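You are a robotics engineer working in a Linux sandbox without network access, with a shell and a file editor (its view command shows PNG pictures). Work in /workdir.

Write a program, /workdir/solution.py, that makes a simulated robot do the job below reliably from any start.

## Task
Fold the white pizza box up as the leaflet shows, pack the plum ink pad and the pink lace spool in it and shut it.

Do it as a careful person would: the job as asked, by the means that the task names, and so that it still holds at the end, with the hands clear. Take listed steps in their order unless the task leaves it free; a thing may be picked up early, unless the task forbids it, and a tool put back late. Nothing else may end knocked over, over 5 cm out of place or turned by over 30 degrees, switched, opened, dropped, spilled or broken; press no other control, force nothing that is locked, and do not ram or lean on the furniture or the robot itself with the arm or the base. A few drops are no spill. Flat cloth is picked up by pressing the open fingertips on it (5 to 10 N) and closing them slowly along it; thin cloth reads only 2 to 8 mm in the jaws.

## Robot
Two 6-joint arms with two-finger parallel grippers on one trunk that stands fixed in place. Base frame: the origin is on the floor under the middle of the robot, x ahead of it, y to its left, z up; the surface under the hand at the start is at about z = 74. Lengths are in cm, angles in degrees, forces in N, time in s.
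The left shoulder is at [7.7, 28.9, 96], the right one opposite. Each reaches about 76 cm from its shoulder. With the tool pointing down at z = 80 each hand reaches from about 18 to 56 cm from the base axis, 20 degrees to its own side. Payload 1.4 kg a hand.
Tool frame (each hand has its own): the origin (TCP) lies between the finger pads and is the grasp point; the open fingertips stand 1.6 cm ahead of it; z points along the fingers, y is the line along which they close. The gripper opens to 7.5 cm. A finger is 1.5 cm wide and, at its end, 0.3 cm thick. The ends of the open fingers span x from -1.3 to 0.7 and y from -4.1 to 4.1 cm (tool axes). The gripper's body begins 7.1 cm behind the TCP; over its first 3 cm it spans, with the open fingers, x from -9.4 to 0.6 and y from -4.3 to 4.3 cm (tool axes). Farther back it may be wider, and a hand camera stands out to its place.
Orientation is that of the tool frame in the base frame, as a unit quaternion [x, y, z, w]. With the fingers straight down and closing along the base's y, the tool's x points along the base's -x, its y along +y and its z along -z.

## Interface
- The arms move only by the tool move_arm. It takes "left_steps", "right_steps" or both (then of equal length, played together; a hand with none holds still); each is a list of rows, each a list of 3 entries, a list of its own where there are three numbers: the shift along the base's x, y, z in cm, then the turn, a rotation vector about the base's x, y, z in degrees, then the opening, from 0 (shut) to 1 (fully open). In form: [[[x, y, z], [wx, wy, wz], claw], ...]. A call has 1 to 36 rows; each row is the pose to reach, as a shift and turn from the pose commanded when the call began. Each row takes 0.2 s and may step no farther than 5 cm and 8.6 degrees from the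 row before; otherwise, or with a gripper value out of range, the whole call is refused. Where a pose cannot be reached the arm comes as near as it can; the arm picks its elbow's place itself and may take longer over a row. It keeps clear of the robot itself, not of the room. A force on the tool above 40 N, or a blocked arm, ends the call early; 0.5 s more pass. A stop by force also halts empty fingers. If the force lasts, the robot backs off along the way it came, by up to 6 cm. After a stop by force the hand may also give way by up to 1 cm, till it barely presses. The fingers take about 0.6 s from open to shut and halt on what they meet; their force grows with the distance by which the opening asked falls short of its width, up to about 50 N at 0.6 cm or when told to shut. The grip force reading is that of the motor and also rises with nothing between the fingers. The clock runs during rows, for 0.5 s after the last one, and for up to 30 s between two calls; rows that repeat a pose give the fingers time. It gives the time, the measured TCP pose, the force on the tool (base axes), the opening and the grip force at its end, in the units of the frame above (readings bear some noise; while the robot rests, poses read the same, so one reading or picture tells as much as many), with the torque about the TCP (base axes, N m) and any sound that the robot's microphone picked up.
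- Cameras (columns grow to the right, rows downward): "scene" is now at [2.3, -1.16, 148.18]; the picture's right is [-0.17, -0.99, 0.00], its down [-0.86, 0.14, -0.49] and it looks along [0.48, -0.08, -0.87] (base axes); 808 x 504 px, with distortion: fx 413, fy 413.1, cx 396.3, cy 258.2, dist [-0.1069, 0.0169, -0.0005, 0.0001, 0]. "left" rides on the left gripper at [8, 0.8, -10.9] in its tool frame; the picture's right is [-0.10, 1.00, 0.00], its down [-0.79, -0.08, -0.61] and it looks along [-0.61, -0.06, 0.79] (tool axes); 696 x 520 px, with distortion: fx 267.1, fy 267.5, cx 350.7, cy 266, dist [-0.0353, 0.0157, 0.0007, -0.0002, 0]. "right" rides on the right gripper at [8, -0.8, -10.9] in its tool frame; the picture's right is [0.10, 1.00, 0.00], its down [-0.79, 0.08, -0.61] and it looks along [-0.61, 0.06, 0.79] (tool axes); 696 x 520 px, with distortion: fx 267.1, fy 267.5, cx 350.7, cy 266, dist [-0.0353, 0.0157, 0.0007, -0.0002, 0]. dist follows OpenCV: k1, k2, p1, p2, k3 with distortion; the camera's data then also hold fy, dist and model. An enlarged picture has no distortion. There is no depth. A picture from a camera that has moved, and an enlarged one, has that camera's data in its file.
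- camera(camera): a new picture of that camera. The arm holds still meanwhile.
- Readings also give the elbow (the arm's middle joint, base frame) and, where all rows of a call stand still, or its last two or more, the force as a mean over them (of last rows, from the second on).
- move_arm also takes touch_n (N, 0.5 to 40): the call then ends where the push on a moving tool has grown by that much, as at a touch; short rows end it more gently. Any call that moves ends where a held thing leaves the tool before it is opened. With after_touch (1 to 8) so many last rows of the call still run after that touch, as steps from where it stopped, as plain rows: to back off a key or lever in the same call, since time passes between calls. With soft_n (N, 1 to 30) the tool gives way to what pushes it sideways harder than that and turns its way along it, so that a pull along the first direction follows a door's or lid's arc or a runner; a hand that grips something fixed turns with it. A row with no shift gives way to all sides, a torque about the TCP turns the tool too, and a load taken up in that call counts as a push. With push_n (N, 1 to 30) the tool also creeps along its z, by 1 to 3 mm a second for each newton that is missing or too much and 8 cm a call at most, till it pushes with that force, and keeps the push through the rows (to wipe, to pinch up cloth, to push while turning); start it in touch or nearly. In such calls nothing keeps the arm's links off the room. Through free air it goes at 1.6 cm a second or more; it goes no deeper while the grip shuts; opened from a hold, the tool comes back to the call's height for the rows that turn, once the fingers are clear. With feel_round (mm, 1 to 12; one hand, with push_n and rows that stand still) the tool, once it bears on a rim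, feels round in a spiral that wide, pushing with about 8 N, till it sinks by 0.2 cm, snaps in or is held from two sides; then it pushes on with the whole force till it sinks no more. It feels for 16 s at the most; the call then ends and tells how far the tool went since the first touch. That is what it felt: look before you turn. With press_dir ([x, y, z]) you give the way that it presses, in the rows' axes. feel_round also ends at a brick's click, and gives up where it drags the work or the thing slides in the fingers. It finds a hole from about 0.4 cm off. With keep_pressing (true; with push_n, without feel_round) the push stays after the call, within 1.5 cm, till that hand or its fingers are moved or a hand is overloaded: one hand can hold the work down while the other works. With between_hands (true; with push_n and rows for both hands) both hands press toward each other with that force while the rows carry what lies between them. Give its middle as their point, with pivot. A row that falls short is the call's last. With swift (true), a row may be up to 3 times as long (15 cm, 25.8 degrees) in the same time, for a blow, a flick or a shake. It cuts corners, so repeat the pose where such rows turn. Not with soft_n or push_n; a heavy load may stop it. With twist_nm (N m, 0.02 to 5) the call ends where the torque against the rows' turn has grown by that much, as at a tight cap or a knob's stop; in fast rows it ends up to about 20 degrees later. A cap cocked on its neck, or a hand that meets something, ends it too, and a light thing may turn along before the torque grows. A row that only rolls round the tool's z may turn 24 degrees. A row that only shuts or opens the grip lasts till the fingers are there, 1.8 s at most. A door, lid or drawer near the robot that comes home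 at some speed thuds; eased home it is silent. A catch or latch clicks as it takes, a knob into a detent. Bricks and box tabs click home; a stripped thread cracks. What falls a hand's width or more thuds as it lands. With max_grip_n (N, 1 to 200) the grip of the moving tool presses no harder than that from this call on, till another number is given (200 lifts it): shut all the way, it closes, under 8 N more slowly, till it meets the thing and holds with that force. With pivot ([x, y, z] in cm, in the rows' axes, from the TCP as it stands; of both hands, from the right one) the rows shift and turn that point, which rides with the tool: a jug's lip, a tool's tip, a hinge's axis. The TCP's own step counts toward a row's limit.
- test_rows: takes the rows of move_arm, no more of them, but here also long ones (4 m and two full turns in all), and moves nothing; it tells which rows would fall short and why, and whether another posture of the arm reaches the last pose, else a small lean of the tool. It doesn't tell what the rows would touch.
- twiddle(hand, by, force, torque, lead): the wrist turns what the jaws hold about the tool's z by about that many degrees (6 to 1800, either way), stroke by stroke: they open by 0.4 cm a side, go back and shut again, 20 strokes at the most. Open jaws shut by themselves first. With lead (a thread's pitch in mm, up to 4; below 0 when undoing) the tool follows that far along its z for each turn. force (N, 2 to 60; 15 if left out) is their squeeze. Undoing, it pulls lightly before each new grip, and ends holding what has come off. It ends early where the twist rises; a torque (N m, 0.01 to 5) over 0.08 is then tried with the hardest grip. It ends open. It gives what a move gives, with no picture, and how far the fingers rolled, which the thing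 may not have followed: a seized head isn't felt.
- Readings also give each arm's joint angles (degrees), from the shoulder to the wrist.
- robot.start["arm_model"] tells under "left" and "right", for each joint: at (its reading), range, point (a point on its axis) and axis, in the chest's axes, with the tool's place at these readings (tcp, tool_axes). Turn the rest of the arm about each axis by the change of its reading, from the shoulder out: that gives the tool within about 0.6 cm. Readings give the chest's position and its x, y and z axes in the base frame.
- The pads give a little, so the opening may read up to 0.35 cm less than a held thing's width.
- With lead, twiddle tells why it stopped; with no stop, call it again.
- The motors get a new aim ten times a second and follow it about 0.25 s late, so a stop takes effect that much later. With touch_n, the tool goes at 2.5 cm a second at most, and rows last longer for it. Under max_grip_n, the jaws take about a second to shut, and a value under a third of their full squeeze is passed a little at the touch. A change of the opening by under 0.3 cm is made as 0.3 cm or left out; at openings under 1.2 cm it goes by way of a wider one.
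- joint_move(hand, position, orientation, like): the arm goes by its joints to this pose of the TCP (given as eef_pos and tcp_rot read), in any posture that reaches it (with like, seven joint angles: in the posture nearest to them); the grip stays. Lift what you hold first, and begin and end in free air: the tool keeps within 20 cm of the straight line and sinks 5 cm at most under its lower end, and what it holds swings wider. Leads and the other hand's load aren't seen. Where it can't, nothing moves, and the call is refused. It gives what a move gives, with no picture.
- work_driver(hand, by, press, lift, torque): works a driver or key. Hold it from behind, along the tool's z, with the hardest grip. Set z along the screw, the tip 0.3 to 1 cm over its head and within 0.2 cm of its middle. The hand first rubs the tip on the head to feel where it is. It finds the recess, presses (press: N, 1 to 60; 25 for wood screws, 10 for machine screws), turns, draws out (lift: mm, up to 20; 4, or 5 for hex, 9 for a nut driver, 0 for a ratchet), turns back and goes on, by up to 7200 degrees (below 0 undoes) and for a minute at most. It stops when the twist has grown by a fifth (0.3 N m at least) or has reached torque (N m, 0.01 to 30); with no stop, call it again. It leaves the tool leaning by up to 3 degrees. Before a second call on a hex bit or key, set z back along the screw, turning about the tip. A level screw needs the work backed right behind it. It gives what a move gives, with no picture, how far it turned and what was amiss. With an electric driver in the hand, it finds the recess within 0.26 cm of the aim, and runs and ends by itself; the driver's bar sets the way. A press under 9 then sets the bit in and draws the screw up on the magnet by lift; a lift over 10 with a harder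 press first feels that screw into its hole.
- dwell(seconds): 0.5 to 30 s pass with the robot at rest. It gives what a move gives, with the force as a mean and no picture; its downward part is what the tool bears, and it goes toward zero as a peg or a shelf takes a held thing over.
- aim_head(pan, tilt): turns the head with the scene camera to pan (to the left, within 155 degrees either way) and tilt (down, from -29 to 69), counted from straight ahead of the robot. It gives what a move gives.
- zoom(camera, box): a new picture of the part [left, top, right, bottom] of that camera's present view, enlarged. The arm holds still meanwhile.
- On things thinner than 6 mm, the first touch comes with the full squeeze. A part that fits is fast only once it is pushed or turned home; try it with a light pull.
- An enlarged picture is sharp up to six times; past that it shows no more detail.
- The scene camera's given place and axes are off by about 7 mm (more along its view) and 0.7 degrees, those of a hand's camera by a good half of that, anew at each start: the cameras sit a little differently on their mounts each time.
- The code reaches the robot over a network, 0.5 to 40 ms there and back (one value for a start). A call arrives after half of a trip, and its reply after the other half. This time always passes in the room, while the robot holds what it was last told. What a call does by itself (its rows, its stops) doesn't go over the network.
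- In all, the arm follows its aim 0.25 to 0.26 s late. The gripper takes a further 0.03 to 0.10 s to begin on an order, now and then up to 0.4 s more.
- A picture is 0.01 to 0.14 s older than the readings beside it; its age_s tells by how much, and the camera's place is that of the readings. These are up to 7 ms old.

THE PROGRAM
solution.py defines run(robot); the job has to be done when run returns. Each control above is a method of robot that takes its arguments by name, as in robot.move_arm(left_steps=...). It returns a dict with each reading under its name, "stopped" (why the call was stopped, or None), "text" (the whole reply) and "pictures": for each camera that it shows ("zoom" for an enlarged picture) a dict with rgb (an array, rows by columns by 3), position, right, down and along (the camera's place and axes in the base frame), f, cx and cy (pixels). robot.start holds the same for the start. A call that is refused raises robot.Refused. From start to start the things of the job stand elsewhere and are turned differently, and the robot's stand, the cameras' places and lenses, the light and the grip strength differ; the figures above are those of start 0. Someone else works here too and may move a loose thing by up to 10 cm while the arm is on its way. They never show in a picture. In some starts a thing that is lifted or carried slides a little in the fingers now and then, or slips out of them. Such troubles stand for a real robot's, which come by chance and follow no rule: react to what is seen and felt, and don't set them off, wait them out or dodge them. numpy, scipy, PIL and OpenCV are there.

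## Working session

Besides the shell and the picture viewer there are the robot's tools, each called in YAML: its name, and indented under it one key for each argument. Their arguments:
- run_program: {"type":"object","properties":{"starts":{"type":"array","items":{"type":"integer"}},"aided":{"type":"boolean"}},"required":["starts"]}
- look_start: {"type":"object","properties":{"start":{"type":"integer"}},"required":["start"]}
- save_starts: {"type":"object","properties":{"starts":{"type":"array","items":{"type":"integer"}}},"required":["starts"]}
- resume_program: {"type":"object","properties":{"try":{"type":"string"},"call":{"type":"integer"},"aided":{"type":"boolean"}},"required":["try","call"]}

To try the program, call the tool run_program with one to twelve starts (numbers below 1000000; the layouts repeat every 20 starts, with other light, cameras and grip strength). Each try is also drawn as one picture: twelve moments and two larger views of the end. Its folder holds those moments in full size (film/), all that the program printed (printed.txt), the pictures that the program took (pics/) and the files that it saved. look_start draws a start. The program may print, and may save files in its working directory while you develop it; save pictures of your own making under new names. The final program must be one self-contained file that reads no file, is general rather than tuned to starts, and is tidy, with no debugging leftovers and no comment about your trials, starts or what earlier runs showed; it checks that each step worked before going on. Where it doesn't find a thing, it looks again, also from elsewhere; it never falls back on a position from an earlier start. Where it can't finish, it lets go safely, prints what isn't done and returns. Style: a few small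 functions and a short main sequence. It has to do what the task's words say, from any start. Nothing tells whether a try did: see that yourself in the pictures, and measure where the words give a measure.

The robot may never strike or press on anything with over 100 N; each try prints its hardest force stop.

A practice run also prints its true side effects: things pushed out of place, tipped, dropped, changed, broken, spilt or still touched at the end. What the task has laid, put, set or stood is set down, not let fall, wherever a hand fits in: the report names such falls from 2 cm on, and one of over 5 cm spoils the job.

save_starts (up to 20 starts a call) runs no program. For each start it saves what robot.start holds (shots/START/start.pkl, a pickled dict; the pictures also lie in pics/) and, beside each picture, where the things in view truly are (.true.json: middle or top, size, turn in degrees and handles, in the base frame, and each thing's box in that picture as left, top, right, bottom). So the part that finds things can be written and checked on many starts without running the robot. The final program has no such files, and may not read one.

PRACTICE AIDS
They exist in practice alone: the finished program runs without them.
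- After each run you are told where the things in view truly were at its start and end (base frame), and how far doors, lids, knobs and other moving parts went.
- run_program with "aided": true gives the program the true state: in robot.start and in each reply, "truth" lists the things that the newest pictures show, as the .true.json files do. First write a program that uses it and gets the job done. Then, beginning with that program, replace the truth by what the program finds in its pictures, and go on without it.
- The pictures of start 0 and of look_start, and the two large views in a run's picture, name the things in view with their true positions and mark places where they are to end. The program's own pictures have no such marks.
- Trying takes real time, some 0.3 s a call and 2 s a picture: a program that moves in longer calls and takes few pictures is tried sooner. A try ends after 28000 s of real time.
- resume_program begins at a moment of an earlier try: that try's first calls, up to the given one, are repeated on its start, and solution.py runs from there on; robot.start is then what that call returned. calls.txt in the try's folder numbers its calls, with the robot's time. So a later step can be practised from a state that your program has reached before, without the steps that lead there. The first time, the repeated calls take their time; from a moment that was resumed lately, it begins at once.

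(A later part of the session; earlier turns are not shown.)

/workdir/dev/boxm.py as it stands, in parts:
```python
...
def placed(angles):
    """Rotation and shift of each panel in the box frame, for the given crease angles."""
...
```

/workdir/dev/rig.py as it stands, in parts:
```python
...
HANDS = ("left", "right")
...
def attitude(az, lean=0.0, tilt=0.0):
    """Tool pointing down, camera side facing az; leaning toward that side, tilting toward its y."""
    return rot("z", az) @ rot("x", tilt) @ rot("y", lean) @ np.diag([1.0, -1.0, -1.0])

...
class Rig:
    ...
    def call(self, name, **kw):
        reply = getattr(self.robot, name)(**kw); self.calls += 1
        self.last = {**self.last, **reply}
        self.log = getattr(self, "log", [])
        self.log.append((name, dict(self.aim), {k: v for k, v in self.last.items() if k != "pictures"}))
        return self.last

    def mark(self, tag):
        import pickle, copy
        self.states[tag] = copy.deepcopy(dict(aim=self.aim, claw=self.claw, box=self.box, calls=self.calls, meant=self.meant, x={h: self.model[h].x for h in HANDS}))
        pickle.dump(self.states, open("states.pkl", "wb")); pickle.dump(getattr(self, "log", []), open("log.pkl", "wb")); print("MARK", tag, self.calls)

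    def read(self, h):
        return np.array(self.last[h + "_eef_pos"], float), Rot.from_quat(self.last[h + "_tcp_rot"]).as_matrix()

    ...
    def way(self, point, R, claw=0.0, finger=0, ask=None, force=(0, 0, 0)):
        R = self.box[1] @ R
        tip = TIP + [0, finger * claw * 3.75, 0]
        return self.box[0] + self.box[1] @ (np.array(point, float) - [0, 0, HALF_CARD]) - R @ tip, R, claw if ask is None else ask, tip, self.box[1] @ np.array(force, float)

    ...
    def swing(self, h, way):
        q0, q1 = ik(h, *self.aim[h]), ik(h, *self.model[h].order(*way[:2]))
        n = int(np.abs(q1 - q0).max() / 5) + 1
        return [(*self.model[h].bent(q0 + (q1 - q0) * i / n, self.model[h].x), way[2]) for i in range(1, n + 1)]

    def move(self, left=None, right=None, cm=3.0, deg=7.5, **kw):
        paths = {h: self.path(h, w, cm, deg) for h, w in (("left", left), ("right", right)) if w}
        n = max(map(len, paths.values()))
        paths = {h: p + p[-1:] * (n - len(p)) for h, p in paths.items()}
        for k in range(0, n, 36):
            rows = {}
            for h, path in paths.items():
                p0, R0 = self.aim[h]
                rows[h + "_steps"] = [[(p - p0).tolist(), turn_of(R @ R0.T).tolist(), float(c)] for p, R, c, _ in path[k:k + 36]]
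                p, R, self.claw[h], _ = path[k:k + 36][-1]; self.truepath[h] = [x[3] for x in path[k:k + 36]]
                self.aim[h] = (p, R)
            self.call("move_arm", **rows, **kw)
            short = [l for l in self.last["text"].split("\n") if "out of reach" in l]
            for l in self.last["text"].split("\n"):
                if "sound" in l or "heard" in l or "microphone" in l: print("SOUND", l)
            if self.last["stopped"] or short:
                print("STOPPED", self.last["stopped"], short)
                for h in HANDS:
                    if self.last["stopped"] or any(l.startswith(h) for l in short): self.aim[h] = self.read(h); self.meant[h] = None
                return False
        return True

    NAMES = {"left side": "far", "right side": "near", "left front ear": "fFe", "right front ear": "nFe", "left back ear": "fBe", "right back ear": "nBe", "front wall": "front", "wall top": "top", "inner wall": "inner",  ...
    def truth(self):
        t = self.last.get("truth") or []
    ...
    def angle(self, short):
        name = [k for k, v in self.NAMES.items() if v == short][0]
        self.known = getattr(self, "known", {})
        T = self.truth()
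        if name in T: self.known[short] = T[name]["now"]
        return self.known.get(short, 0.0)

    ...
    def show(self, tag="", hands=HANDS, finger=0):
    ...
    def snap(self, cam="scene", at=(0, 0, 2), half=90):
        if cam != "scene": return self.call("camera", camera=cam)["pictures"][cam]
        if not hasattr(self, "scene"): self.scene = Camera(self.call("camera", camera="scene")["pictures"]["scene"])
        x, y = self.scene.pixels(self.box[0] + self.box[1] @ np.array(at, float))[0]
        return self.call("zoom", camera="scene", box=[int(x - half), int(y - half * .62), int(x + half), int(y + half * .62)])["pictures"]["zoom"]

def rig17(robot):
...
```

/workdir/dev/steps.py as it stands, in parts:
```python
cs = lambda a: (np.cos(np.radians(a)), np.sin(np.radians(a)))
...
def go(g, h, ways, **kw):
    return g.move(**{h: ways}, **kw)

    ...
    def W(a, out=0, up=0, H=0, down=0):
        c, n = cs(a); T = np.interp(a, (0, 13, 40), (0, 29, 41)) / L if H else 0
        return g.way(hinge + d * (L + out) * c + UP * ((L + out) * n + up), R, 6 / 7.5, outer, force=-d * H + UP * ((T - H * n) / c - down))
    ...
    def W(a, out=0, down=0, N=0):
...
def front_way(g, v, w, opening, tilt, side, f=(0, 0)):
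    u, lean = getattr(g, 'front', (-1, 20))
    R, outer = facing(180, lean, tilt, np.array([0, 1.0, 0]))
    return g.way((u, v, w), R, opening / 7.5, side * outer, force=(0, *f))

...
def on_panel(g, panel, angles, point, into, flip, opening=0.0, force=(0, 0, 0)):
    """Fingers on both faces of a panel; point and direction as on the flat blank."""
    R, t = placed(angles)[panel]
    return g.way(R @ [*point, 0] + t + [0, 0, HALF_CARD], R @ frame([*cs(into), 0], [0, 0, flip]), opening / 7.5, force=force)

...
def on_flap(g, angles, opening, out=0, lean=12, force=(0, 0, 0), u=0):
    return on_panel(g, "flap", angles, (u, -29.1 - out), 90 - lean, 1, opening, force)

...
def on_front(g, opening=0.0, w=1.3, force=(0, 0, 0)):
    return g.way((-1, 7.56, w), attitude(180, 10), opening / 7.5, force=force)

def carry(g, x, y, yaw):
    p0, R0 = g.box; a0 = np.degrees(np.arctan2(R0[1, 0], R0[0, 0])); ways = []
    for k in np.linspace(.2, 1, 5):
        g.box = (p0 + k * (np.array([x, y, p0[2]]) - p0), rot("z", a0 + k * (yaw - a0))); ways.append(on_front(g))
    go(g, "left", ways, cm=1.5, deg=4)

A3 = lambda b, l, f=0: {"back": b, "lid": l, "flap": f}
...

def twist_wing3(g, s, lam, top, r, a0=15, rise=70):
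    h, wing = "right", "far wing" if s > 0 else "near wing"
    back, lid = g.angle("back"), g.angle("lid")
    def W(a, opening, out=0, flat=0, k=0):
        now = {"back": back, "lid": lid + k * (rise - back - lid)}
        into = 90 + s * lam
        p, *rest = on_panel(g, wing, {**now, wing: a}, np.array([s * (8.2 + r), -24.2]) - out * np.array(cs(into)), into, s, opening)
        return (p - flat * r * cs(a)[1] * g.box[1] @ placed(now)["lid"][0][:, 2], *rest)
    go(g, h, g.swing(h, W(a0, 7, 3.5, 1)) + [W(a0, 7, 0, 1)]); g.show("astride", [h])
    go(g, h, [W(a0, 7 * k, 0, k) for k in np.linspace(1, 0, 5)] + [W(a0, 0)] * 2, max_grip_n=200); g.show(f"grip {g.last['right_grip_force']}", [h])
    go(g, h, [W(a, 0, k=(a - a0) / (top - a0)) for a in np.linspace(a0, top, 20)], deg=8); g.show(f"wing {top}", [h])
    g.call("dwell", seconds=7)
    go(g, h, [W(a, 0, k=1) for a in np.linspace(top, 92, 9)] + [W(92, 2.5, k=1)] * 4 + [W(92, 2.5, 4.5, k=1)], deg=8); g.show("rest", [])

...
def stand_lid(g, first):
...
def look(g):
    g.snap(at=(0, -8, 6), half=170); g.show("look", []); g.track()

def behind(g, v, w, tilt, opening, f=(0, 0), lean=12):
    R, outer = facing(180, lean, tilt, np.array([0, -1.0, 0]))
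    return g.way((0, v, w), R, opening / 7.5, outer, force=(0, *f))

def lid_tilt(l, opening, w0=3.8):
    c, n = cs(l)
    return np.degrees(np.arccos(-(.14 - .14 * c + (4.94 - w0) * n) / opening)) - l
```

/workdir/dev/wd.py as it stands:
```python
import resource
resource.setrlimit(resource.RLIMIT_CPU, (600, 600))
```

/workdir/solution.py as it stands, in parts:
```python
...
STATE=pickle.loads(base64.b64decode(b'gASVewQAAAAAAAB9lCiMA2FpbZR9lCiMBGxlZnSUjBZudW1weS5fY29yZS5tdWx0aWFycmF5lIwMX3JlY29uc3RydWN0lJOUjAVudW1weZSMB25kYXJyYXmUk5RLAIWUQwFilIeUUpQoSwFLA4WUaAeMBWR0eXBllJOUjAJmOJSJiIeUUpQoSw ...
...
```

```bash
cd /workdir
python3 - <<'E'
import re
s=open('/workdir/dev/rig.py').read()
s=s.replace('''        for k in range(0, n, 36):
            rows = {}''','''        k = 0
        for _ in range(12):
            if k >= n: break
            rows = {}''')
s=s.replace('''                print("STOPPED", self.last["stopped"], short)
''','''                print("STOPPED", self.last["stopped"], short)
                if "left the tool" in (self.last["stopped"] or ""):
                    k = min(n - 1, k + int(self.last["stopped"].split()[3]) - 1)
                    for h in HANDS:
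                        goal, self.aim[h] = self.aim[h], self.read(h)
                        if h not in paths: paths[h] = [(*goal, self.claw[h], self.meant[h])] * n
                    continue
''')
s=s.replace('''                return False
        return True
''','''                return False
            k += 36
        return True
''')
open('/workdir/dev/rig.py','w').write(s)
s=open('/workdir/dev/steps.py').read()
s+='''
def fold_flap2(g, top, low):
    h = "right"; b0, l0 = g.angle("back"), g.angle("lid"); rest = .66 * (top - 14)
    F = lambda b, l, f, o, out=0: on_flap(g, A3(b, l, f), o, out, lean=32, u=1)
    go(g, h, g.swing(h, F(b0, l0, 0, 6, 4)) + [F(b0, l0, 0, 6)] + [F(b0, l0, 0, 0)] * 5); g.show("grip", [h])
    g.expect.update(back=low, lid=0, flap=top)
    go(g, h, [F(b0 + (low - b0) * k, l0 - l0 * k, top * k, 0) for k in np.linspace(0, 1, 19)], cm=2); g.show("flap", [h])
    g.call("dwell", seconds=7); g.expect.update(back=60, lid=10, flap=rest)
    go(g, h, [F(low + (b0 - low) * k, l0 * k, top + (rest - top) * k, 0) for k in np.linspace(0, 1, 9)] + [F(b0, l0, rest, 4)] * 4 + [F(b0, l0, rest, 4, 4)], cm=2); g.show("rest", [h])

def settle(g, **hands):
    """Repeat the last pose, beyond it by what the joints fell short."""
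    ways = {}
    for h, w in hands.items():
        miss = g.aim[h][0] - g.read(h)[0]
        ways[h] = [(w[0] + miss, *w[1:])] * 2
    g.move(**ways)

def shut(g):
    h = "right"; g.front = (0, 12)
    S = lambda o, H=0, v=8.04, w=4.0: front_way(g, v, w, o, 65, 1, (-H, 0))
    g.move(left=g.swing("left", front_way(g, 12, 9, 1, 40, 1)) + [S(1, 0, 10, 3), S(1, 0, 8.3)], right=g.swing(h, behind(g, -28, 5, 72, 2)) + [behind(g, -16, 2.2, 72, 2), behind(g, -13, 2.6, 72, 2)], cm=2); g.show("stop"); g.mark("stop")
    g.expect.update(back=90, lid=25)
    path = [(-12, 2.85, 1), (-11, 3.1, 2), (-10, 3.3, 3), (-9, 3.4, 4), (-8.04, 3.5, 5), (-8.04, 3.5, 5)]
    g.move(left=[S(1, H) for v, w, H in path], right=[behind(g, v, w, 72, 2, (H, -1)) for v, w, H in path], cm=1.2); g.show("up"); g.snap(at=(0, 0, 6), half=110); g.mark("backup")
    for part in (((30, 2.5), (35, 3), (40, 3.5), (45, 4)), ((50, 4.5), (55, 5.5), (60, 6.5), (64, 7.5))):
        g.expect.update(lid=part[-1][0])
        go(g, h, [behind(g, -8.04, 3.8, lid_tilt(l, o), o, (5, -3)) for l, o in part], cm=.5, deg=4); g.show(f"l={part[-1][0]}")
    g.snap(at=(0, 0, 6), half=110); g.mark("half")
    go(g, "left", [S(1, 5, w=3.2), S(2, 5, w=3.2)] + [S(3, 5, w=3.2)] * 3); g.show("tuck"); g.snap(at=(0, 0, 6), half=110)
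    g.expect.update(lid=80)
    go(g, h, [behind(g, -8.04, 3.8, lid_tilt(l, 7.5), 7.5, (5, -6)) for l in (68, 71, 74, 77, 80)], cm=.5, deg=4); g.show("l=80"); g.snap(at=(0, 0, 6), half=110)
    g.expect.update(lid=90)
    go(g, "left", [S(1, 5, w=3.2)] * 3)
    go(g, h, [behind(g, -8.04, 3.8, lid_tilt(l, 7.5), 7.5, (5, -V)) for l, V in ((83, 7), (86, 8), (89, 10), (92, 12), (92, 14))], cm=.5, deg=4); g.show("l=92"); g.snap(at=(0, 0, 6), half=110); g.mark("down")
    g.call("dwell", seconds=8)
    g.move(left=[S(1, w=3.2), S(1, 0, 10), front_way(g, 14, 12, 1, 40, 1)], right=[behind(g, -8.2, 3.8, 8, 7.5, (0, -8)), behind(g, -8.5, 4.2, 8, 7.5), behind(g, -9.3, 5, 8, 7.5), behind(g, -22, 16, 30, 7.5)], cm=1); g.show("free", []); g.snap(at=(0, 0, 4), half=110); g.show("look", []); g.mark("free")
    g.call("dwell", seconds=20); g.snap(at=(0, 0, 4), half=110); g.show("later", []); print(g.angle("back"), g.angle("lid"))
'''
s=s.replace('''np.linspace(top, 92, 9)] + [W(92, 2.5, k=1)] * 4 + [W(92, 2.5, 4.5, k=1)]''','''np.linspace(top, rest, 9)] + [W(rest, 2.5, k=1)] * 4 + [W(rest, 2.5, 4.5, k=1)]''')
s=s.replace('''def twist_wing3(g, s, lam, top, r, a0=15, rise=70):
''','''def twist_wing3(g, s, lam, top, r, a0=15, rise=70):
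    rest = .66 * (top - 14)
''').replace('''        p, *rest = on_panel(g, wing, {**now, wing: a}, np.array([s * (8.2 + r), -24.2]) - out * np.array(cs(into)), into, s, opening)
        return (p - flat * r * cs(a)[1] * g.box[1] @ placed(now)["lid"][0][:, 2], *rest)''','''        p, *more = on_panel(g, wing, {**now, wing: a}, np.array([s * (8.2 + r), -24.2]) - out * np.array(cs(into)), into, s, opening)
        return (p - flat * r * cs(a)[1] * g.box[1] @ placed(now)["lid"][0][:, 2], *more)''')
open('/workdir/dev/steps.py','w').write(s)
E
cat > dev/e41.py <<'E'
def run(robot):
    g = rig17(robot); g.expect = {"far": 89, "near": 89, "front": 90, "top": 80, "inner": 100, "back": 42, "lid": 0, **{f"{a} {b} ear": 85 for a in ("far", "near") for b in ("front", "back")}}
    h = "right"
    carry(g, 43, 8, -10); look(g)
    twist_wing3(g, -1, 14, 133, 2.6, rise=58); g.expect.update({"near wing": 78, "lid": 2, "back": 42}); g.mark("wing1")
    carry(g, 39, 8, -28); look(g)
    twist_wing3(g, 1, 16, 133, 2.6, rise=52); g.expect["far wing"] = 78; g.mark("wing2")
    carry(g, 40, 6, 0); look(g)
    fold_flap2(g, 128, 33); g.expect.update(back=42, lid=2); go(g, h, g.swing(h, g.way((0, -34, 20), attitude(200, 20)))); look(g); g.mark("flap")
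    go(g, "left", [on_front(g, 3)] * 3 + [on_front(g, 3, 9)]); look(g); g.mark("open")
    shut(g)
E
timeout 120 python3 dev/mk.py e41.py 051_start17 back
```

```text
resume call 127
dry ok, rows 308
twist_wing3:633<run:730 {'rjoint': (2.3, [40.0, -26.0, 167.0, -5.0, 74.0, -102.0])}
twist_wing3:634<run:730 {'rjoint': (2.4, [41.0, -17.0, 167.0, -13.0, 75.0, -101.0])}
twist_wing3:635<run:730 {'rjoint': (3.7, [42.0, -18.0, 165.0, -12.0, 75.0, -100.0])}
fold_flap2:691<run:734 {'TRUE': (0.5, ''), 'rjoint': (5.6, [45.0, 59.0, 74.0, 82.0, 160.0, 47.0]), 'arms': (0.6, '')}
fold_flap2:693<run:734 {'rjoint': (5.6, [45.0, 59.0, 74.0, 82.0, 160.0, 47.0]), 'rbox': (-0.1, 'flap/1'), 'arms': (0.6, ''), 'TRUE': (0.5, '')}
shut:706<run:736 {'rbox': (-0.1, 'lid/1')}
```

```bash
cd /workdir && python3 - <<'E'
s=open('/workdir/dev/steps.py').read()
a=s.index('''    go(g, "left", [S(1, 5, w=3.2), S(2, 5, w=3.2)]'''); b=s.index('''    g.call("dwell", seconds=8)
    g.move(left=[S(1, w=3.2)''')
s=s[:a]+'''    B = lambda l, H, V: behind(g, -8.04, 3.8, lid_tilt(l, 7.5), 7.5, (H, -V))
    def T(l, f, out=0, H=0):
        R, t = placed(A3(90, l, f))["flap"]; p = R @ [0, -30.3, -.45] + t
        return front_way(g, p[1] + out, p[2] + .14, 0, 65, 0, (-H, 0))
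    g.expect.update(lid=65)
    g.move(left=[S(1, 2), S(1), S(0, 0, 9), front_way(g, 10, 6, 0, 65, 0), T(65, 78, 1.5)], right=[B(65, 2, 3), B(65, 0, 3)], cm=1.2); g.show("ready"); g.mark("tuck")
    g.expect.update(flap=100)
    g.move(left=[T(65, 78), T(65, 88, 0, 1.5), T(65, 100, 0, 3), T(65, 100, 0, 3)], right=[B(65, 0, 3), B(65, 1, 4), B(65, 2, 5)], cm=1.2); g.show("tuck"); g.snap(at=(0, 0, 6), half=110)
    g.expect.update(lid=80)
    L = (68, 71, 74, 77, 80)
    g.move(left=[T(l, 100 - (l - 65) / 3, 0, 3) for l in L], right=[B(l, 2, 6) for l in L], cm=3); g.show("l=80"); g.snap(at=(0, 0, 6), half=110)
    g.expect.update(lid=90)
    g.move(left=[T(80, 95, .5), T(80, 95, 3), front_way(g, 14, 12, 1, 40, 1)], right=[B(80, 0, 6)], cm=1.5); g.show("left off")
    go(g, h, [B(l, 1, V) for l, V in ((83, 7), (86, 8), (89, 10), (92, 12), (92, 14))], cm=.5, deg=4); g.show("l=92"); g.snap(at=(0, 0, 6), half=110); g.mark("down")
'''+s[b:].replace('left=[S(1, w=3.2), S(1, 0, 10), front_way(g, 14, 12, 1, 40, 1)], ','')
s=s.replace('''[F(low + (b0 - low) * k, l0 * k, top + (rest - top) * k, 0) for k in np.linspace(0, 1, 9)] + [F(b0, l0, rest, 4)] * 4 + [F(b0, l0, rest, 4, 4)]''','''[F(low + (b0 - low) * k, 5 * k, top + (rest - top) * k, 0) for k in np.linspace(0, 1, 9)] + [F(b0, 5, rest, 4)] * 4 + [F(b0, 5, rest, 4, 4)]''')
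open('/workdir/dev/steps.py','w').write(s)
E
cat > dev/e41.py <<'E'
def run(robot):
    g = rig17(robot); g.expect = {"far": 89, "near": 89, "front": 90, "top": 80, "inner": 100, "back": 42, "lid": 0, **{f"{a} {b} ear": 85 for a in ("far", "near") for b in ("front", "back")}}
    h = "right"
    carry(g, 44, 8, -8); look(g)
    twist_wing3(g, -1, 14, 133, 2.6, rise=58); g.expect.update({"near wing": 78, "lid": 2, "back": 42}); g.mark("wing1")
    carry(g, 39, 8, -28); look(g)
    twist_wing3(g, 1, 16, 133, 2.6, rise=52); g.expect["far wing"] = 78; g.mark("wing2")
    carry(g, 40, 6, 0); look(g)
    fold_flap2(g, 132, 22); g.expect.update(back=36, lid=2); go(g, h, g.swing(h, g.way((0, -34, 20), attitude(200, 20)))); look(g); g.mark("flap")
    if g.angle("back") < 42: stand_lid(g, False); look(g)
    go(g, "left", [on_front(g, 3)] * 3 + [on_front(g, 3, 9)]); look(g); g.mark("open")
    shut(g)
E
timeout 120 python3 dev/mk.py e41.py 051_start17 back
```

```text
resume call 127
dry ok, rows 388
twist_wing3:633<run:738 {'rjoint': (4.7, [33.0, -21.0, 164.0, -5.0, 68.0, -109.0])}
twist_wing3:634<run:738 {'rjoint': (4.8, [35.0, -14.0, 164.0, -12.0, 69.0, -107.0])}
twist_wing3:635<run:738 {'rjoint': (6.0, [36.0, -15.0, 163.0, -11.0, 70.0, -106.0])}
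fold_flap2:693<run:742 {'rbox': (-0.1, 'flap/1')}
stand_lid:673<run:743 {'rbox': (-0.1, 'lid/1')}
```

resume_program:
  try: "051_start17"
  call: 127
  aided: true

```text
start 17: the program ran to its end; ended at 526 s after 51 calls; force stops 1, the hardest at 40 N; side effects: none; picture: runs/054_start17/film.png
truly, at the start (base frame, cm): white pizza box middle [36.2, 5.1, 74.1], turned 178.0 degrees; plum ink pad middle [47.3, 34.3, 74.8], turned -69.0 degrees; white pizza box inside top [36.2, 4.9, 74.3], turned 178.0 degrees; pink lace spool middle [47.8, -30.7, 74.9], turned -83.0 degrees; white pizza box wall top middle [36.7, 18.2, 74.1], turned to -0.0 degrees (shut 90.0, open 0.0); white pizza box front wall middle [36.6, 15.4, 74.1], turned to -0.0 degrees (shut 90.0, open 0.0); white pizza box inner wall middle [36.8, 20.9, 74.1], turned to 0.0 degrees (shut 90.0, open 0.0); white pizza box lid middle [35.5, -15.0, 74.1], turned to 0.0 degrees (shut 90.0, open 0.0); white pizza box back wall middle [35.8, -5.2, 74.1], turned to -0.0 degrees (shut 90.0, open 0.0); white pizza box right lid wing middle [25.4, -14.9, 74.1], turned to 0.0 degrees (shut 90.0, open 0.0); white pizza box right back ear middle [24.8, -4.8, 74.1], turned to 0.0 degrees (shut 90.0, open 0.0); white pizza box right front ear middle [25.5, 16.0, 74.1], turned to -0.0 degrees (shut 90.0, open 0.0); white pizza box left front ear middle [47.6, 15.2, 74.1], turned to -0.0 degrees (shut 90.0, open 0.0); white pizza box lid flap middle [35.1, -24.3, 74.1], turned to 0.0 degrees (shut 90.0, open 0.0); white pizza box left lid wing middle [45.5, -15.7, 74.1], turned to 0.0 degrees (shut 90.0, open 0.0); white pizza box left back ear middle [46.9, -5.6, 74.1], turned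 to 0.0 degrees (shut 90.0, open 0.0)
truly, at the end (base frame, cm): white pizza box middle [40.2, 24.8, 74.1], turned -174.0 degrees; plum ink pad middle [47.6, 37.4, 74.8], turned -81.0 degrees; white pizza box inside top [40.3, 24.7, 74.3], turned -174.0 degrees; pink lace spool middle [47.8, -30.7, 74.9], turned -83.0 degrees; white pizza box right back ear middle [35.1, 16.4, 76.6], turned to 85.3 degrees (shut 90.0, open 0.0); white pizza box back wall middle [41.3, 15.3, 75.8], turned to 44.3 degrees (shut 90.0, open 0.0); white pizza box left back ear middle [47.1, 17.7, 76.6], turned to 85.3 degrees (shut 90.0, open 0.0); white pizza box lid middle [42.0, 8.3, 82.7], turned to 0.4 degrees (shut 90.0, open 0.0); white pizza box right side middle [31.6, 23.9, 76.6], turned to 88.9 degrees (shut 90.0, open 0.0); white pizza box right lid wing middle [33.4, 8.4, 84.2], turned to 78.3 degrees (shut 90.0, open 0.0); white pizza box wall top middle [39.4, 32.4, 79.0], turned to 80.1 degrees (shut 90.0, open 0.0); white pizza box left side middle [48.9, 25.8, 76.6], turned to 88.9 degrees (shut 90.0, open 0.0); white pizza box left lid wing middle [50.5, 10.3, 84.2], turned to 76.6 degrees (shut 90.0, open 0.0); white pizza box inner wall middle [39.5, 32.0, 76.7], turned to 98.9 degrees (shut 90.0, open 0.0); white pizza box front wall middle [39.4, 32.7, 76.6], turned to 89.5 degrees (shut 90.0, open 0.0); white pizza box lid flap middle [42.5, 4.2, 89.5], turned to 78.3 degrees (shut 90.0, open 0.0)
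truly, parts that move: white pizza box wall top turns from 90 (shut) to 0 (open) degrees: -0 at the start, -0 to 80.4 on the way, 80.1 at the end; white pizza box front wall turns from 90 (shut) to 0 (open) degrees: -0 at the start, -0 to 90.6 on the way, 89.5 at the end; white pizza box inner wall turns from 90 (shut) to 0 (open) degrees: 0 at the start, 0 to 100.5 on the way, 98.9 at the end; white pizza box lid turns from 90 (shut) to 0 (open) degrees: 0 at the start, -0.6 to 14.6 on the way, 0.4 at the end; white pizza box back wall turns from 90 (shut) to 0 (open) degrees: -0 at the start, -0 to 91.6 on the way, 44.3 at the end; white pizza box right lid wing turns from 90 (shut) to 0 (open) degrees: 0 at the start, 0 to 133.4 on the way, 78.3 at the end; white pizza box right back ear turns from 90 (shut) to 0 (open) degrees: 0 at the start, 0 to 122 on the way, 85.3 at the end; white pizza box right front ear turns from 90 (shut) to 0 (open) degrees: -0 at the start, -0 to 90.9 on the way, 89.8 at the end
look#144 box[0.3 0.1 -0. ] 0 t0 
grip#145 R[0.97 -24.12 13.8 ] f[1.2 1.3 -0.3]|3 w0.2 box[0. 0. -0.] 0 t0 
flap#146 R[0.9 -24.66 7.68] f[-1.1 2.6 2.8]|4 w0.2 box[-0.1 -0.1 0.1] 0 t0 nBe=83 back=20 flap=133
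rest#148 R[0.92 -18.98 18.5 ] f[-1.2 2.2 3.2]|5 w4.0 box[-0.1 -0.1 -0. ] 0 t0 flap=78
look#150 box[-0.1 -0.1 -0. ] 0 t0 back=35
MARK flap 150
under#151 R[-0.11 -23.62 7.23] f[4.6 8.7 -1.4]|2 w0.0 box[0. 0. 0.1] 0 t0 
raised#152 R[-0.17 -18.01 13.25] f[4.3 9. 0.4]|5 w0.0 box[0. 0. -0.] 0 t0 nBe=86 back=52 lid=1
slid#153 R[-0.4 -11.82 7.89] f[1.8 8.9 -0.7]|4 w0.0 box[0. 0. -0.] 0 t0 fBe=87 back=63
pushed#154 L[-1.06 7.8 1.28] f[-0.4 -0.7 0.7]|2 w0.8 R[-0.11 -7. 7.55] f[1.3 9.6 -1.7]|6 w0.0 box[0.1 0.4 -0. ] 0 t0 fBe=90 nBe=90 back=91 lid=12
rest#156 box[0.1 0.3 0.1] 0 t0 fBe=85 nBe=85 back=43 lid=0
look#157 box[0.1 0.3 0.1] 0 t0 
look#159 box[0. 0. -0.] 0 t0 
MARK open 159
stop#160 L[0.02 8.09 4.15] f[-0.4 3. 1.8]|4 w0.9 R[-0.02 -12.86 3.35] f[1.3 3.9 0.5]|4 w2.0 box[0. -0.4 -0. ] 0 t0 back=48
MARK stop 160
up#161 L[0.02 8.01 4.29] f[0.6 -8.4 -0.6]|10 w0.9 R[0.04 -8.44 3.84] f[1.3 18.6 -1.4]|12 w2.0 box[0.3 -0.3 0.1] 1 t0 fBe=90 nBe=90 back=90
MARK backup 162
l=45#163 L[0.15 8.22 4.28] f[1.2 -13.7 -2.4]|15 w0.9 R[0.33 -8.94 3.19] f[0.4 18.2 -2.7]|19 w3.9 box[0.6 0.1 -0. ] 2 t0 fBe=109 nBe=109
l=64#164 L[0.38 8.65 4.26] f[3.6 -24.5 -5.6]|22 w0.9 R[0.41 -10.86 3.37] f[-0.1 26.2 -12.7]|37 w7.2 box[0.9 0.6 -0. ] 2 t0 fBe=122 nBe=122 lid=3
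MARK half 165
ready#166 L[0.85 9.99 8.22] f[-0.7 -9.1 -0.6]|10 w0.0 R[-0.65 -9.17 3.23] f[0.1 10.6 0.3]|11 w7.4 box[0.5 3.2 1.8] -4 t13 fBe=111 nBe=111 lid=6
MARK tuck 166
tuck#167 L[2.29 8.62 8.02] f[1.7 -35.4 -11.3]|35 w0.0 R[-0.96 -10.07 3.29] f[1. 18.4 -9.7]|26 w7.3 box[1.3 2.3 1.8] -10 t13 fBe=117 nBe=117 lid=10
STOPPED stopped in row 5 (left hand): the force on the tool passed its limit at 40 N (the readings are from after the stop); the commanded pose is now the measured one []
l=80#169 L[3.36 9.35 4.89] f[0. 0. 0.]|4 w0.0 R[-0.99 -10.01 3.59] f[0. 0. 0.]|3 w7.4 box[1.7 1.5 0.1] -12 t1 fBe=91 nBe=91
left off#171 L[-0.82 13.31 12.07] f[0.3 5.3 5.5]|5 w1.0 R[-0.3 -4.71 4.63] f[-0.2 -1. -1.4]|5 w7.5 box[0. 17.7 0.1] 5 t0 fBe=86 nBe=86 back=51 lid=1
l=92#172 L[-0.84 13.33 12.05] f[0.3 5.3 5.5]|1 w1.0 R[-0.27 -3.38 3.72] f[-0. -1.6 -3.5]|8 w7.5 box[-0.1 18.5 0.1] 6 t0 back=54
MARK down 173
free#175 box[-0.1 18.5 -0. ] 6 t0 back=44
look#176 box[-0.1 18.5 -0. ] 6 t0 
MARK free 176
later#178 box[-0.1 18.5 -0. ] 6 t0 
44.3 0.4
```

```bash
cd /workdir
python3 - <<'E'
s=open('/workdir/dev/steps.py').read()
a=s.index('''    g.move(left=g.swing("left", front_way(g, 12, 9, 1, 40, 1))'''); b=s.index('''    g.snap(at=(0, 0, 6), half=110); g.mark("half")''')
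s=s[:a]+'''    def U(b, l, r, out=0, H=0):
        (cb, nb), (c, n) = cs(b), cs(b + l)
        v, w = np.array([-7.9 - 4.8 * cb, .14 + 4.8 * nb]) + r * np.array([-c, n]) - (.4 + out) * np.array([n, c]) - 7.5 * np.array(cs(72))
        return behind(g, v, w, 72, 7.5, (H, -H / 2))
    g.move(left=g.swing("left", front_way(g, 12, 9, 1, 40, 1)) + [S(1, 0, 10, 3.5), S(1, 0, 8.2, 4.3)], right=g.swing(h, behind(g, -32, 5, 72, 7.5)) + [behind(g, -24, 2.8, 72, 7.5), U(43, 0, 9, .3)], cm=2); g.show("stop"); g.mark("stop")
    g.expect.update(back=90, lid=22)
    path = [(50, 2, 8.7, .5), (58, 4, 8.4, 1), (66, 6, 8.1, 1.5), (74, 8, 7.8, 2), (82, 10, 7.5, 2), (90, 13, 7.1, 2.5), (90, 22, 6.6, 2.5)]
    g.move(left=[S(1, H, w=4.3) for *_, H in path], right=[U(b, l, r, 0, H) for b, l, r, H in path], cm=3); g.show("up"); g.snap(at=(0, 0, 6), half=110); g.mark("backup")
    for part in ((28, 34, 40), (44, 48, 52), (56, 60, 65)):
        g.expect.update(lid=part[-1])
        go(g, h, [behind(g, -8.04, 3.8, lid_tilt(l, 7.5), 7.5, (3, -2.5)) for l in part], cm=.5, deg=4); g.show(f"l={part[-1]}")
    print(g.angle("lid"))
    if g.angle("lid") < 50 and not STATE.get("dry"): g.snap(at=(0, 0, 6), half=110); return
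'''+s[b:]
s=s.replace(' and not STATE.get("dry")','')
open('/workdir/dev/steps.py','w').write(s)
E
cat > dev/e42.py <<'E'
def run(robot):
    g = rig17(robot); g.expect = {"far": 89, "near": 89, "front": 90, "top": 80, "inner": 100, "back": 43, "lid": 0, "far wing": 78, "near wing": 78, "flap": 78, **{f"{a} {b} ear": 85 for a in ("far", "near") for b in ("front", "back")}}
    shut(g)
E
timeout 120 python3 dev/mk.py e42.py 054_start17 open
```

```text
resume call 159
dry ok, rows 99
```

resume_program:
  try: "054_start17"
  call: 159
  aided: true

```text
start 17: the program ran to its end; ended at 481 s after 8 calls; force stops 1, the hardest at 42 N; side effects: kit box front is still touched; kit box roll is still touched; kit box lid is still touched; picture: runs/055_start17/film.png
truly, at the start (base frame, cm): white pizza box middle [36.2, 5.1, 74.1], turned 178.0 degrees; plum ink pad middle [47.3, 34.3, 74.8], turned -69.0 degrees; white pizza box inside top [36.2, 4.9, 74.3], turned 178.0 degrees; pink lace spool middle [47.8, -30.7, 74.9], turned -83.0 degrees; white pizza box wall top middle [36.7, 18.2, 74.1], turned to -0.0 degrees (shut 90.0, open 0.0); white pizza box front wall middle [36.6, 15.4, 74.1], turned to -0.0 degrees (shut 90.0, open 0.0); white pizza box inner wall middle [36.8, 20.9, 74.1], turned to 0.0 degrees (shut 90.0, open 0.0); white pizza box lid middle [35.5, -15.0, 74.1], turned to 0.0 degrees (shut 90.0, open 0.0); white pizza box back wall middle [35.8, -5.2, 74.1], turned to -0.0 degrees (shut 90.0, open 0.0); white pizza box right lid wing middle [25.4, -14.9, 74.1], turned to 0.0 degrees (shut 90.0, open 0.0); white pizza box right back ear middle [24.8, -4.8, 74.1], turned to 0.0 degrees (shut 90.0, open 0.0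); white pizza box right front ear middle [25.5, 16.0, 74.1], turned to -0.0 degrees (shut 90.0, open 0.0); white pizza box left front ear middle [47.6, 15.2, 74.1], turned to -0.0 degrees (shut 90.0, open 0.0); white pizza box lid flap middle [35.1, -24.3, 74.1], turned to 0.0 degrees (shut 90.0, open 0.0); white pizza box left lid wing middle [45.5, -15.7, 74.1], turned to 0.0 degrees (shut 90.0, open 0.0); white pizza box left back ear middle [46.9, -5.6, 74.1], turned to 0.0 degrees (shut 90.0, open 0.0)
truly, at the end (base frame, cm): white pizza box middle [41.1, 7.1, 74.1], turned -175.0 degrees; plum ink pad middle [47.3, 34.3, 74.8], turned -69.0 degrees; white pizza box inside top [41.1, 6.9, 74.3], turned -175.0 degrees; pink lace spool middle [47.8, -30.7, 74.9], turned -83.0 degrees; white pizza box wall top middle [40.4, 14.5, 79.0], turned to 80.1 degrees (shut 90.0, open 0.0); white pizza box front wall middle [40.4, 14.9, 76.6], turned to 90.5 degrees (shut 90.0, open 0.0); white pizza box inner wall middle [40.5, 14.2, 76.7], turned to 98.9 degrees (shut 90.0, open 0.0); white pizza box lid middle [41.4, 4.3, 84.4], turned to 41.2 degrees (shut 90.0, open 0.0); white pizza box back wall middle [41.8, -0.8, 76.6], turned to 91.2 degrees (shut 90.0, open 0.0); white pizza box right front ear middle [34.7, 14.1, 76.6], turned to 90.1 degrees (shut 90.0, open 0.0); white pizza box right back ear middle [35.7, -0.3, 76.6], turned to 104.9 degrees (shut 90.0, open 0.0); white pizza box left back ear middle [47.8, 0.8, 76.6], turned to 104.9 degrees (shut 90.0, open 0.0); white pizza box right lid wing middle [32.7, 5.0, 83.4], turned to 77.2 degrees (shut 90.0, open 0.0); white pizza box lid flap middle [40.8, 10.9, 88.9], turned to 78.4 degrees (shut 90.0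, open 0.0); white pizza box left lid wing middle [49.8, 6.6, 83.5], turned to 75.8 degrees (shut 90.0, open 0.0); white pizza box left side middle [49.8, 7.9, 76.6], turned to 88.8 degrees (shut 90.0, open 0.0)
truly, parts that move: white pizza box wall top turns from 90 (shut) to 0 (open) degrees: -0 at the start, -0 to 80.4 on the way, 80.1 at the end; white pizza box front wall turns from 90 (shut) to 0 (open) degrees: -0 at the start, -0 to 90.5 on the way, 90.5 at the end; white pizza box inner wall turns from 90 (shut) to 0 (open) degrees: 0 at the start, 0 to 100.3 on the way, 98.9 at the end; white pizza box lid turns from 90 (shut) to 0 (open) degrees: 0 at the start, -0.6 to 41.8 on the way, 41.2 at the end; white pizza box back wall turns from 90 (shut) to 0 (open) degrees: -0 at the start, -0 to 91.2 on the way, 91.2 at the end; white pizza box right lid wing turns from 90 (shut) to 0 (open) degrees: 0 at the start, 0 to 133.4 on the way, 77.2 at the end; white pizza box right back ear turns from 90 (shut) to 0 (open) degrees: 0 at the start, 0 to 104.9 on the way, 104.9 at the end; white pizza box right front ear turns from 90 (shut) to 0 (open) degrees: -0 at the start, -0 to 90.1 on the way, 90.1 at the end
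stop#160 L[-0.03 8.02 4.51] f[0.2 1.3 1.2]|3 w0.9 R[-0.01 -19.72 5.49] f[2.2 3.6 -0.3]|3 w7.5 box[0. -0.4 -0. ] 0 t0 far=89 near=89 nFe=90 fBe=85 front=90 top=80 inner=99 back=42 flap=78 fW=77 nW=78
MARK stop 160
up#161 L[-0. 7.8 4.72] f[0.3 -1.7 0.5]|3 w0.9 R[-0.15 -7.2 7.53] f[1. 8.3 -1.4]|5 w7.5 box[0. -0.4 0.2] 1 t1 fBe=90 nBe=90 back=90 lid=18
MARK backup 163
l=40#164 L[-0.04 7.77 4.78] f[0.3 -1.7 0.3]|3 w0.9 R[-0.24 -6.2 6.49] f[0.7 4.5 -1.8]|3 w7.5 box[0. -0.2 -0. ] 0 t0 lid=41
l=52#165 L[0.12 8.12 4.71] f[1.3 -9.9 -2.2]|11 w1.0 R[0.35 -5.86 6.74] f[0.5 12.8 -10.1]|18 w7.5 box[0.4 0.4 -0. ] 3 t0 fBe=93 nBe=93
STOPPED stopped in row 4 (right hand): the force on the tool passed its limit at 42 N (the readings are from after the stop); the commanded pose is now the measured one []
l=65#166 L[0.26 8.48 4.7 ] f[0. 0. 0.]|8 w0.9 R[0.77 -5.79 7.21] f[0. 0. 0.]|11 w7.5 box[0.8 0.8 -0. ] 5 t0 fBe=105 nBe=105
41.2
```

```bash
cd /workdir
python3 - <<'E'
s=open('/workdir/dev/steps.py').read()
s=s.replace('''    g.expect.update(lid=65)
    g.move(left=[S(1, 2), S(1), S(0, 0, 9), front_way(g, 10, 6, 0, 65, 0), T(65, 78, 1.5)]''','''    g.expect.update(lid=65); f0 = g.angle("flap")
    g.move(left=[S(1, 2), S(1), S(0, 0, 9), front_way(g, 11, 6, 0, 65, 0), T(65, f0, 3.5), T(65, f0, 1)]''')
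s=s.replace('''g.move(left=[T(65, 78), T(65, 88, 0, 1.5), T(65, 100, 0, 3), T(65, 100, 0, 3)], right=[B(65, 0, 3), B(65, 1, 4), B(65, 2, 5)], cm=1.2)''','''K = np.linspace(0, 1, 7)
    g.move(left=[T(65, f0 + (100 - f0) * k, 0, 4 * k) for k in K], right=[B(65, 4 * k, 2) for k in K], cm=3)''')
s=s.replace('''g.move(left=[T(l, 100 - (l - 65) / 3, 0, 3) for l in L], right=[B(l, 2, 6) for l in L], cm=3)''','''g.move(left=[T(l, 100 - (l - 65) / 4, 0, 4) for l in L], right=[B(l, 4, 4) for l in L], cm=3)''')
s=s.replace('''        g.expect.update(lid=part[-1])
        go(g, h, [behind(g, -8.04, 3.8, lid_tilt(l, 7.5), 7.5, (3, -2.5)) for l in part], cm=.5, deg=4); g.show(f"l={part[-1]}")
    print(g.angle("lid"))
    if g.angle("lid") < 50: g.snap(at=(0, 0, 6), half=110); return
''','''        g.expect.update(lid=part[-1])
        go(g, h, [behind(g, -8.04, 3.8, lid_tilt(l, 7.5), 7.5, (3, -2.5)) for l in part], cm=.5, deg=4); g.show(f"l={part[-1]}")
        if g.angle("lid") < part[-1] - 8: g.snap(at=(0, 0, 6), half=110); return
''')
open('/workdir/dev/steps.py','w').write(s)
E
cat > dev/e43.py <<'E'
def run(robot):
    g = rig17(robot); g.expect = {"far": 89, "near": 89, "front": 90, "top": 80, "inner": 100, "back": 41, "lid": 2, "far wing": 90, "near wing": 90, **{f"{a} {b} ear": 85 for a in ("far", "near") for b in ("front", "back")}}
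    h = "right"
    carry(g, 40, 6, 0); look(g)
    fold_flap2(g, 105, 40); g.expect.update(back=42, lid=2, flap=60); go(g, h, g.swing(h, g.way((0, -34, 20), attitude(200, 20)))); look(g); g.mark("flap")
    go(g, "left", [on_front(g, 3)] * 3 + [on_front(g, 3, 9)]); look(g); g.mark("open")
    shut(g)
E
timeout 120 python3 dev/mk.py e43.py 051_start17 wing2
```

```text
resume call 142
dry ok, rows 190
fold_flap2:691<run:744 {'arms': (1.4, ''), 'TRUE': (2.1, '')}
fold_flap2:693<run:744 {'rbox': (-0.1, 'lid/1'), 'arms': (1.4, ''), 'TRUE': (2.1, '')}
```

resume_program:
  try: "051_start17"
  call: 142
  aided: true

```text
start 17: the program ran to its end; ended at 456 s after 17 calls; force stops 2, the hardest at 54 N; side effects: none; picture: runs/056_start17/film.png
truly, at the start (base frame, cm): white pizza box middle [36.2, 5.1, 74.1], turned 178.0 degrees; plum ink pad middle [47.3, 34.3, 74.8], turned -69.0 degrees; white pizza box inside top [36.2, 4.9, 74.3], turned 178.0 degrees; pink lace spool middle [47.8, -30.7, 74.9], turned -83.0 degrees; white pizza box wall top middle [36.7, 18.2, 74.1], turned to -0.0 degrees (shut 90.0, open 0.0); white pizza box front wall middle [36.6, 15.4, 74.1], turned to -0.0 degrees (shut 90.0, open 0.0); white pizza box inner wall middle [36.8, 20.9, 74.1], turned to 0.0 degrees (shut 90.0, open 0.0); white pizza box lid middle [35.5, -15.0, 74.1], turned to 0.0 degrees (shut 90.0, open 0.0); white pizza box back wall middle [35.8, -5.2, 74.1], turned to -0.0 degrees (shut 90.0, open 0.0); white pizza box right lid wing middle [25.4, -14.9, 74.1], turned to 0.0 degrees (shut 90.0, open 0.0); white pizza box right back ear middle [24.8, -4.8, 74.1], turned to 0.0 degrees (shut 90.0, open 0.0); white pizza box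 right front ear middle [25.5, 16.0, 74.1], turned to -0.0 degrees (shut 90.0, open 0.0); white pizza box left front ear middle [47.6, 15.2, 74.1], turned to -0.0 degrees (shut 90.0, open 0.0); white pizza box lid flap middle [35.1, -24.3, 74.1], turned to 0.0 degrees (shut 90.0, open 0.0); white pizza box left lid wing middle [45.5, -15.7, 74.1], turned to 0.0 degrees (shut 90.0, open 0.0); white pizza box left back ear middle [46.9, -5.6, 74.1], turned to 0.0 degrees (shut 90.0, open 0.0)
truly, at the end (base frame, cm): white pizza box middle [40.4, 5.7, 74.1], turned -179.0 degrees; plum ink pad middle [47.3, 34.3, 74.8], turned -69.0 degrees; white pizza box inside top [40.4, 5.5, 74.3], turned -179.0 degrees; pink lace spool middle [43.3, -36.0, 74.9], turned -86.0 degrees; white pizza box wall top middle [40.2, 13.3, 79.0], turned to 79.9 degrees (shut 90.0, open 0.0); white pizza box front wall middle [40.2, 13.6, 76.6], turned to 89.5 degrees (shut 90.0, open 0.0); white pizza box inner wall middle [40.2, 12.9, 76.7], turned to 99.1 degrees (shut 90.0, open 0.0); white pizza box right front ear middle [34.5, 13.2, 76.6], turned to 89.6 degrees (shut 90.0, open 0.0); white pizza box right back ear middle [34.6, -2.3, 76.6], turned to 82.7 degrees (shut 90.0, open 0.0); white pizza box back wall middle [40.7, -4.6, 74.4], turned to 6.9 degrees (shut 90.0, open 0.0); white pizza box left back ear middle [46.6, -2.1, 76.6], turned to 82.4 degrees (shut 90.0, open 0.0); white pizza box right side middle [31.7, 5.5, 76.6], turned to 88.8 degrees (shut 90.0, open 0.0); white pizza box left side middle [49.1, 5.9, 76.6], turned to 88.8 degrees (shut 90.0, open 0.0); white pizza box lid middle [40.9, -14.3, 75.4], turned to -1.3 degrees (shut 90.0, open 0.0); white pizza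 box right lid wing middle [32.7, -14.7, 77.3], turned to 90.1 degrees (shut 90.0, open 0.0); white pizza box left lid wing middle [49.6, -14.3, 77.2], turned to 74.3 degrees (shut 90.0, open 0.0)
truly, parts that move: white pizza box wall top turns from 90 (shut) to 0 (open) degrees: -0 at the start, -0 to 80.3 on the way, 79.9 at the end; white pizza box front wall turns from 90 (shut) to 0 (open) degrees: -0 at the start, -0 to 90.1 on the way, 89.5 at the end; white pizza box inner wall turns from 90 (shut) to 0 (open) degrees: 0 at the start, 0 to 100.3 on the way, 99.1 at the end; white pizza box lid turns from 90 (shut) to 0 (open) degrees: 0 at the start, -1.7 to 14.1 on the way, -1.3 at the end; white pizza box back wall turns from 90 (shut) to 0 (open) degrees: -0 at the start, -0 to 47.2 on the way, 6.9 at the end; white pizza box right lid wing turns from 90 (shut) to 0 (open) degrees: 0 at the start, 0 to 152.5 on the way, 90.1 at the end; white pizza box right back ear turns from 90 (shut) to 0 (open) degrees: 0 at the start, 0 to 85.7 on the way, 82.7 at the end; white pizza box right front ear turns from 90 (shut) to 0 (open) degrees: -0 at the start, -0 to 89.7 on the way, 89.6 at the end
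look#145 box[0.1 0.2 -0. ] 0 t0 far=89 near=89 nFe=90 fBe=85 nBe=85 front=90 top=80 inner=100 lid=2 fW=90 nW=90
STOPPED stopped in row 26 (right hand): the force on the tool passed its limit at 46 N (the readings are from after the stop); the commanded pose is now the measured one []
grip#146 R[7.71 -30.56 5.15] f[0. 0. 0.]|11 w6.0 box[0.3 -0.1 0.1] 2 t0 fBe=82 nBe=83 back=9 lid=-1 fW=74
STOPPED stopped in row 4 (right hand): the force on the tool passed its limit at 54 N (the readings are from after the stop); the commanded pose is now the measured one []
flap#147 R[7.89 -30.91 5.31] f[0. 0. 0.]|13 w0.0 box[0.3 -0.1 0.1] 2 t0 
rest#150 R[0.18 -29.48 5.43] f[-11.2 -12.8 26.6]|2 w4.0 box[0.3 -0.1 0.1] 1 t0 
look#152 box[0.3 -0.1 0.1] 1 t0 back=7
MARK flap 152
look#154 box[0. 0. -0.] 1 t0 
MARK open 154
stop#155 L[0.03 7.92 4.68] f[-0.5 3. 1. ]|4 w0.9 R[-0.84 -19.47 4.95] f[4. -2.2 2.5]|4 w7.5 box[-0. -0.4 0.1] 1 t0 back=4
MARK stop 155
up#156 L[-0.23 7.64 4.87] f[-0.3 1. 0.6]|2 w0.9 R[-0.77 -6.71 6.78] f[1.7 -6.3 3.3]|3 w7.5 box[-0. -0.4 -0. ] 1 t0 back=7
MARK backup 157
l=40#158 L[-0.22 7.68 4.87] f[-0. -0.4 0.3]|2 w0.9 R[-1.1 -5.79 5.84] f[1.1 -9.7 6.5]|3 w7.5 box[-0. -0.4 -0. ] 1 t0
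```

```bash
cd /workdir && python3 - <<'E'
s=open('/workdir/dev/rig.py').read()
s=s.replace('''        if name in T: self.known[short] = T[name]["now"]
        return self.known.get(short, 0.0)''','''        return T[name]["now"] if name in T else self.expect[short]''')
open('/workdir/dev/rig.py','w').write(s)
E
timeout 120 python3 dev/mk.py e43.py 051_start17 wing2
```

```text
resume call 142
dry ok, rows 190
fold_flap2:690<run:743 {'arms': (1.4, ''), 'TRUE': (2.1, '')}
fold_flap2:692<run:743 {'rbox': (-0.1, 'lid/1'), 'arms': (1.4, ''), 'TRUE': (2.1, '')}
```

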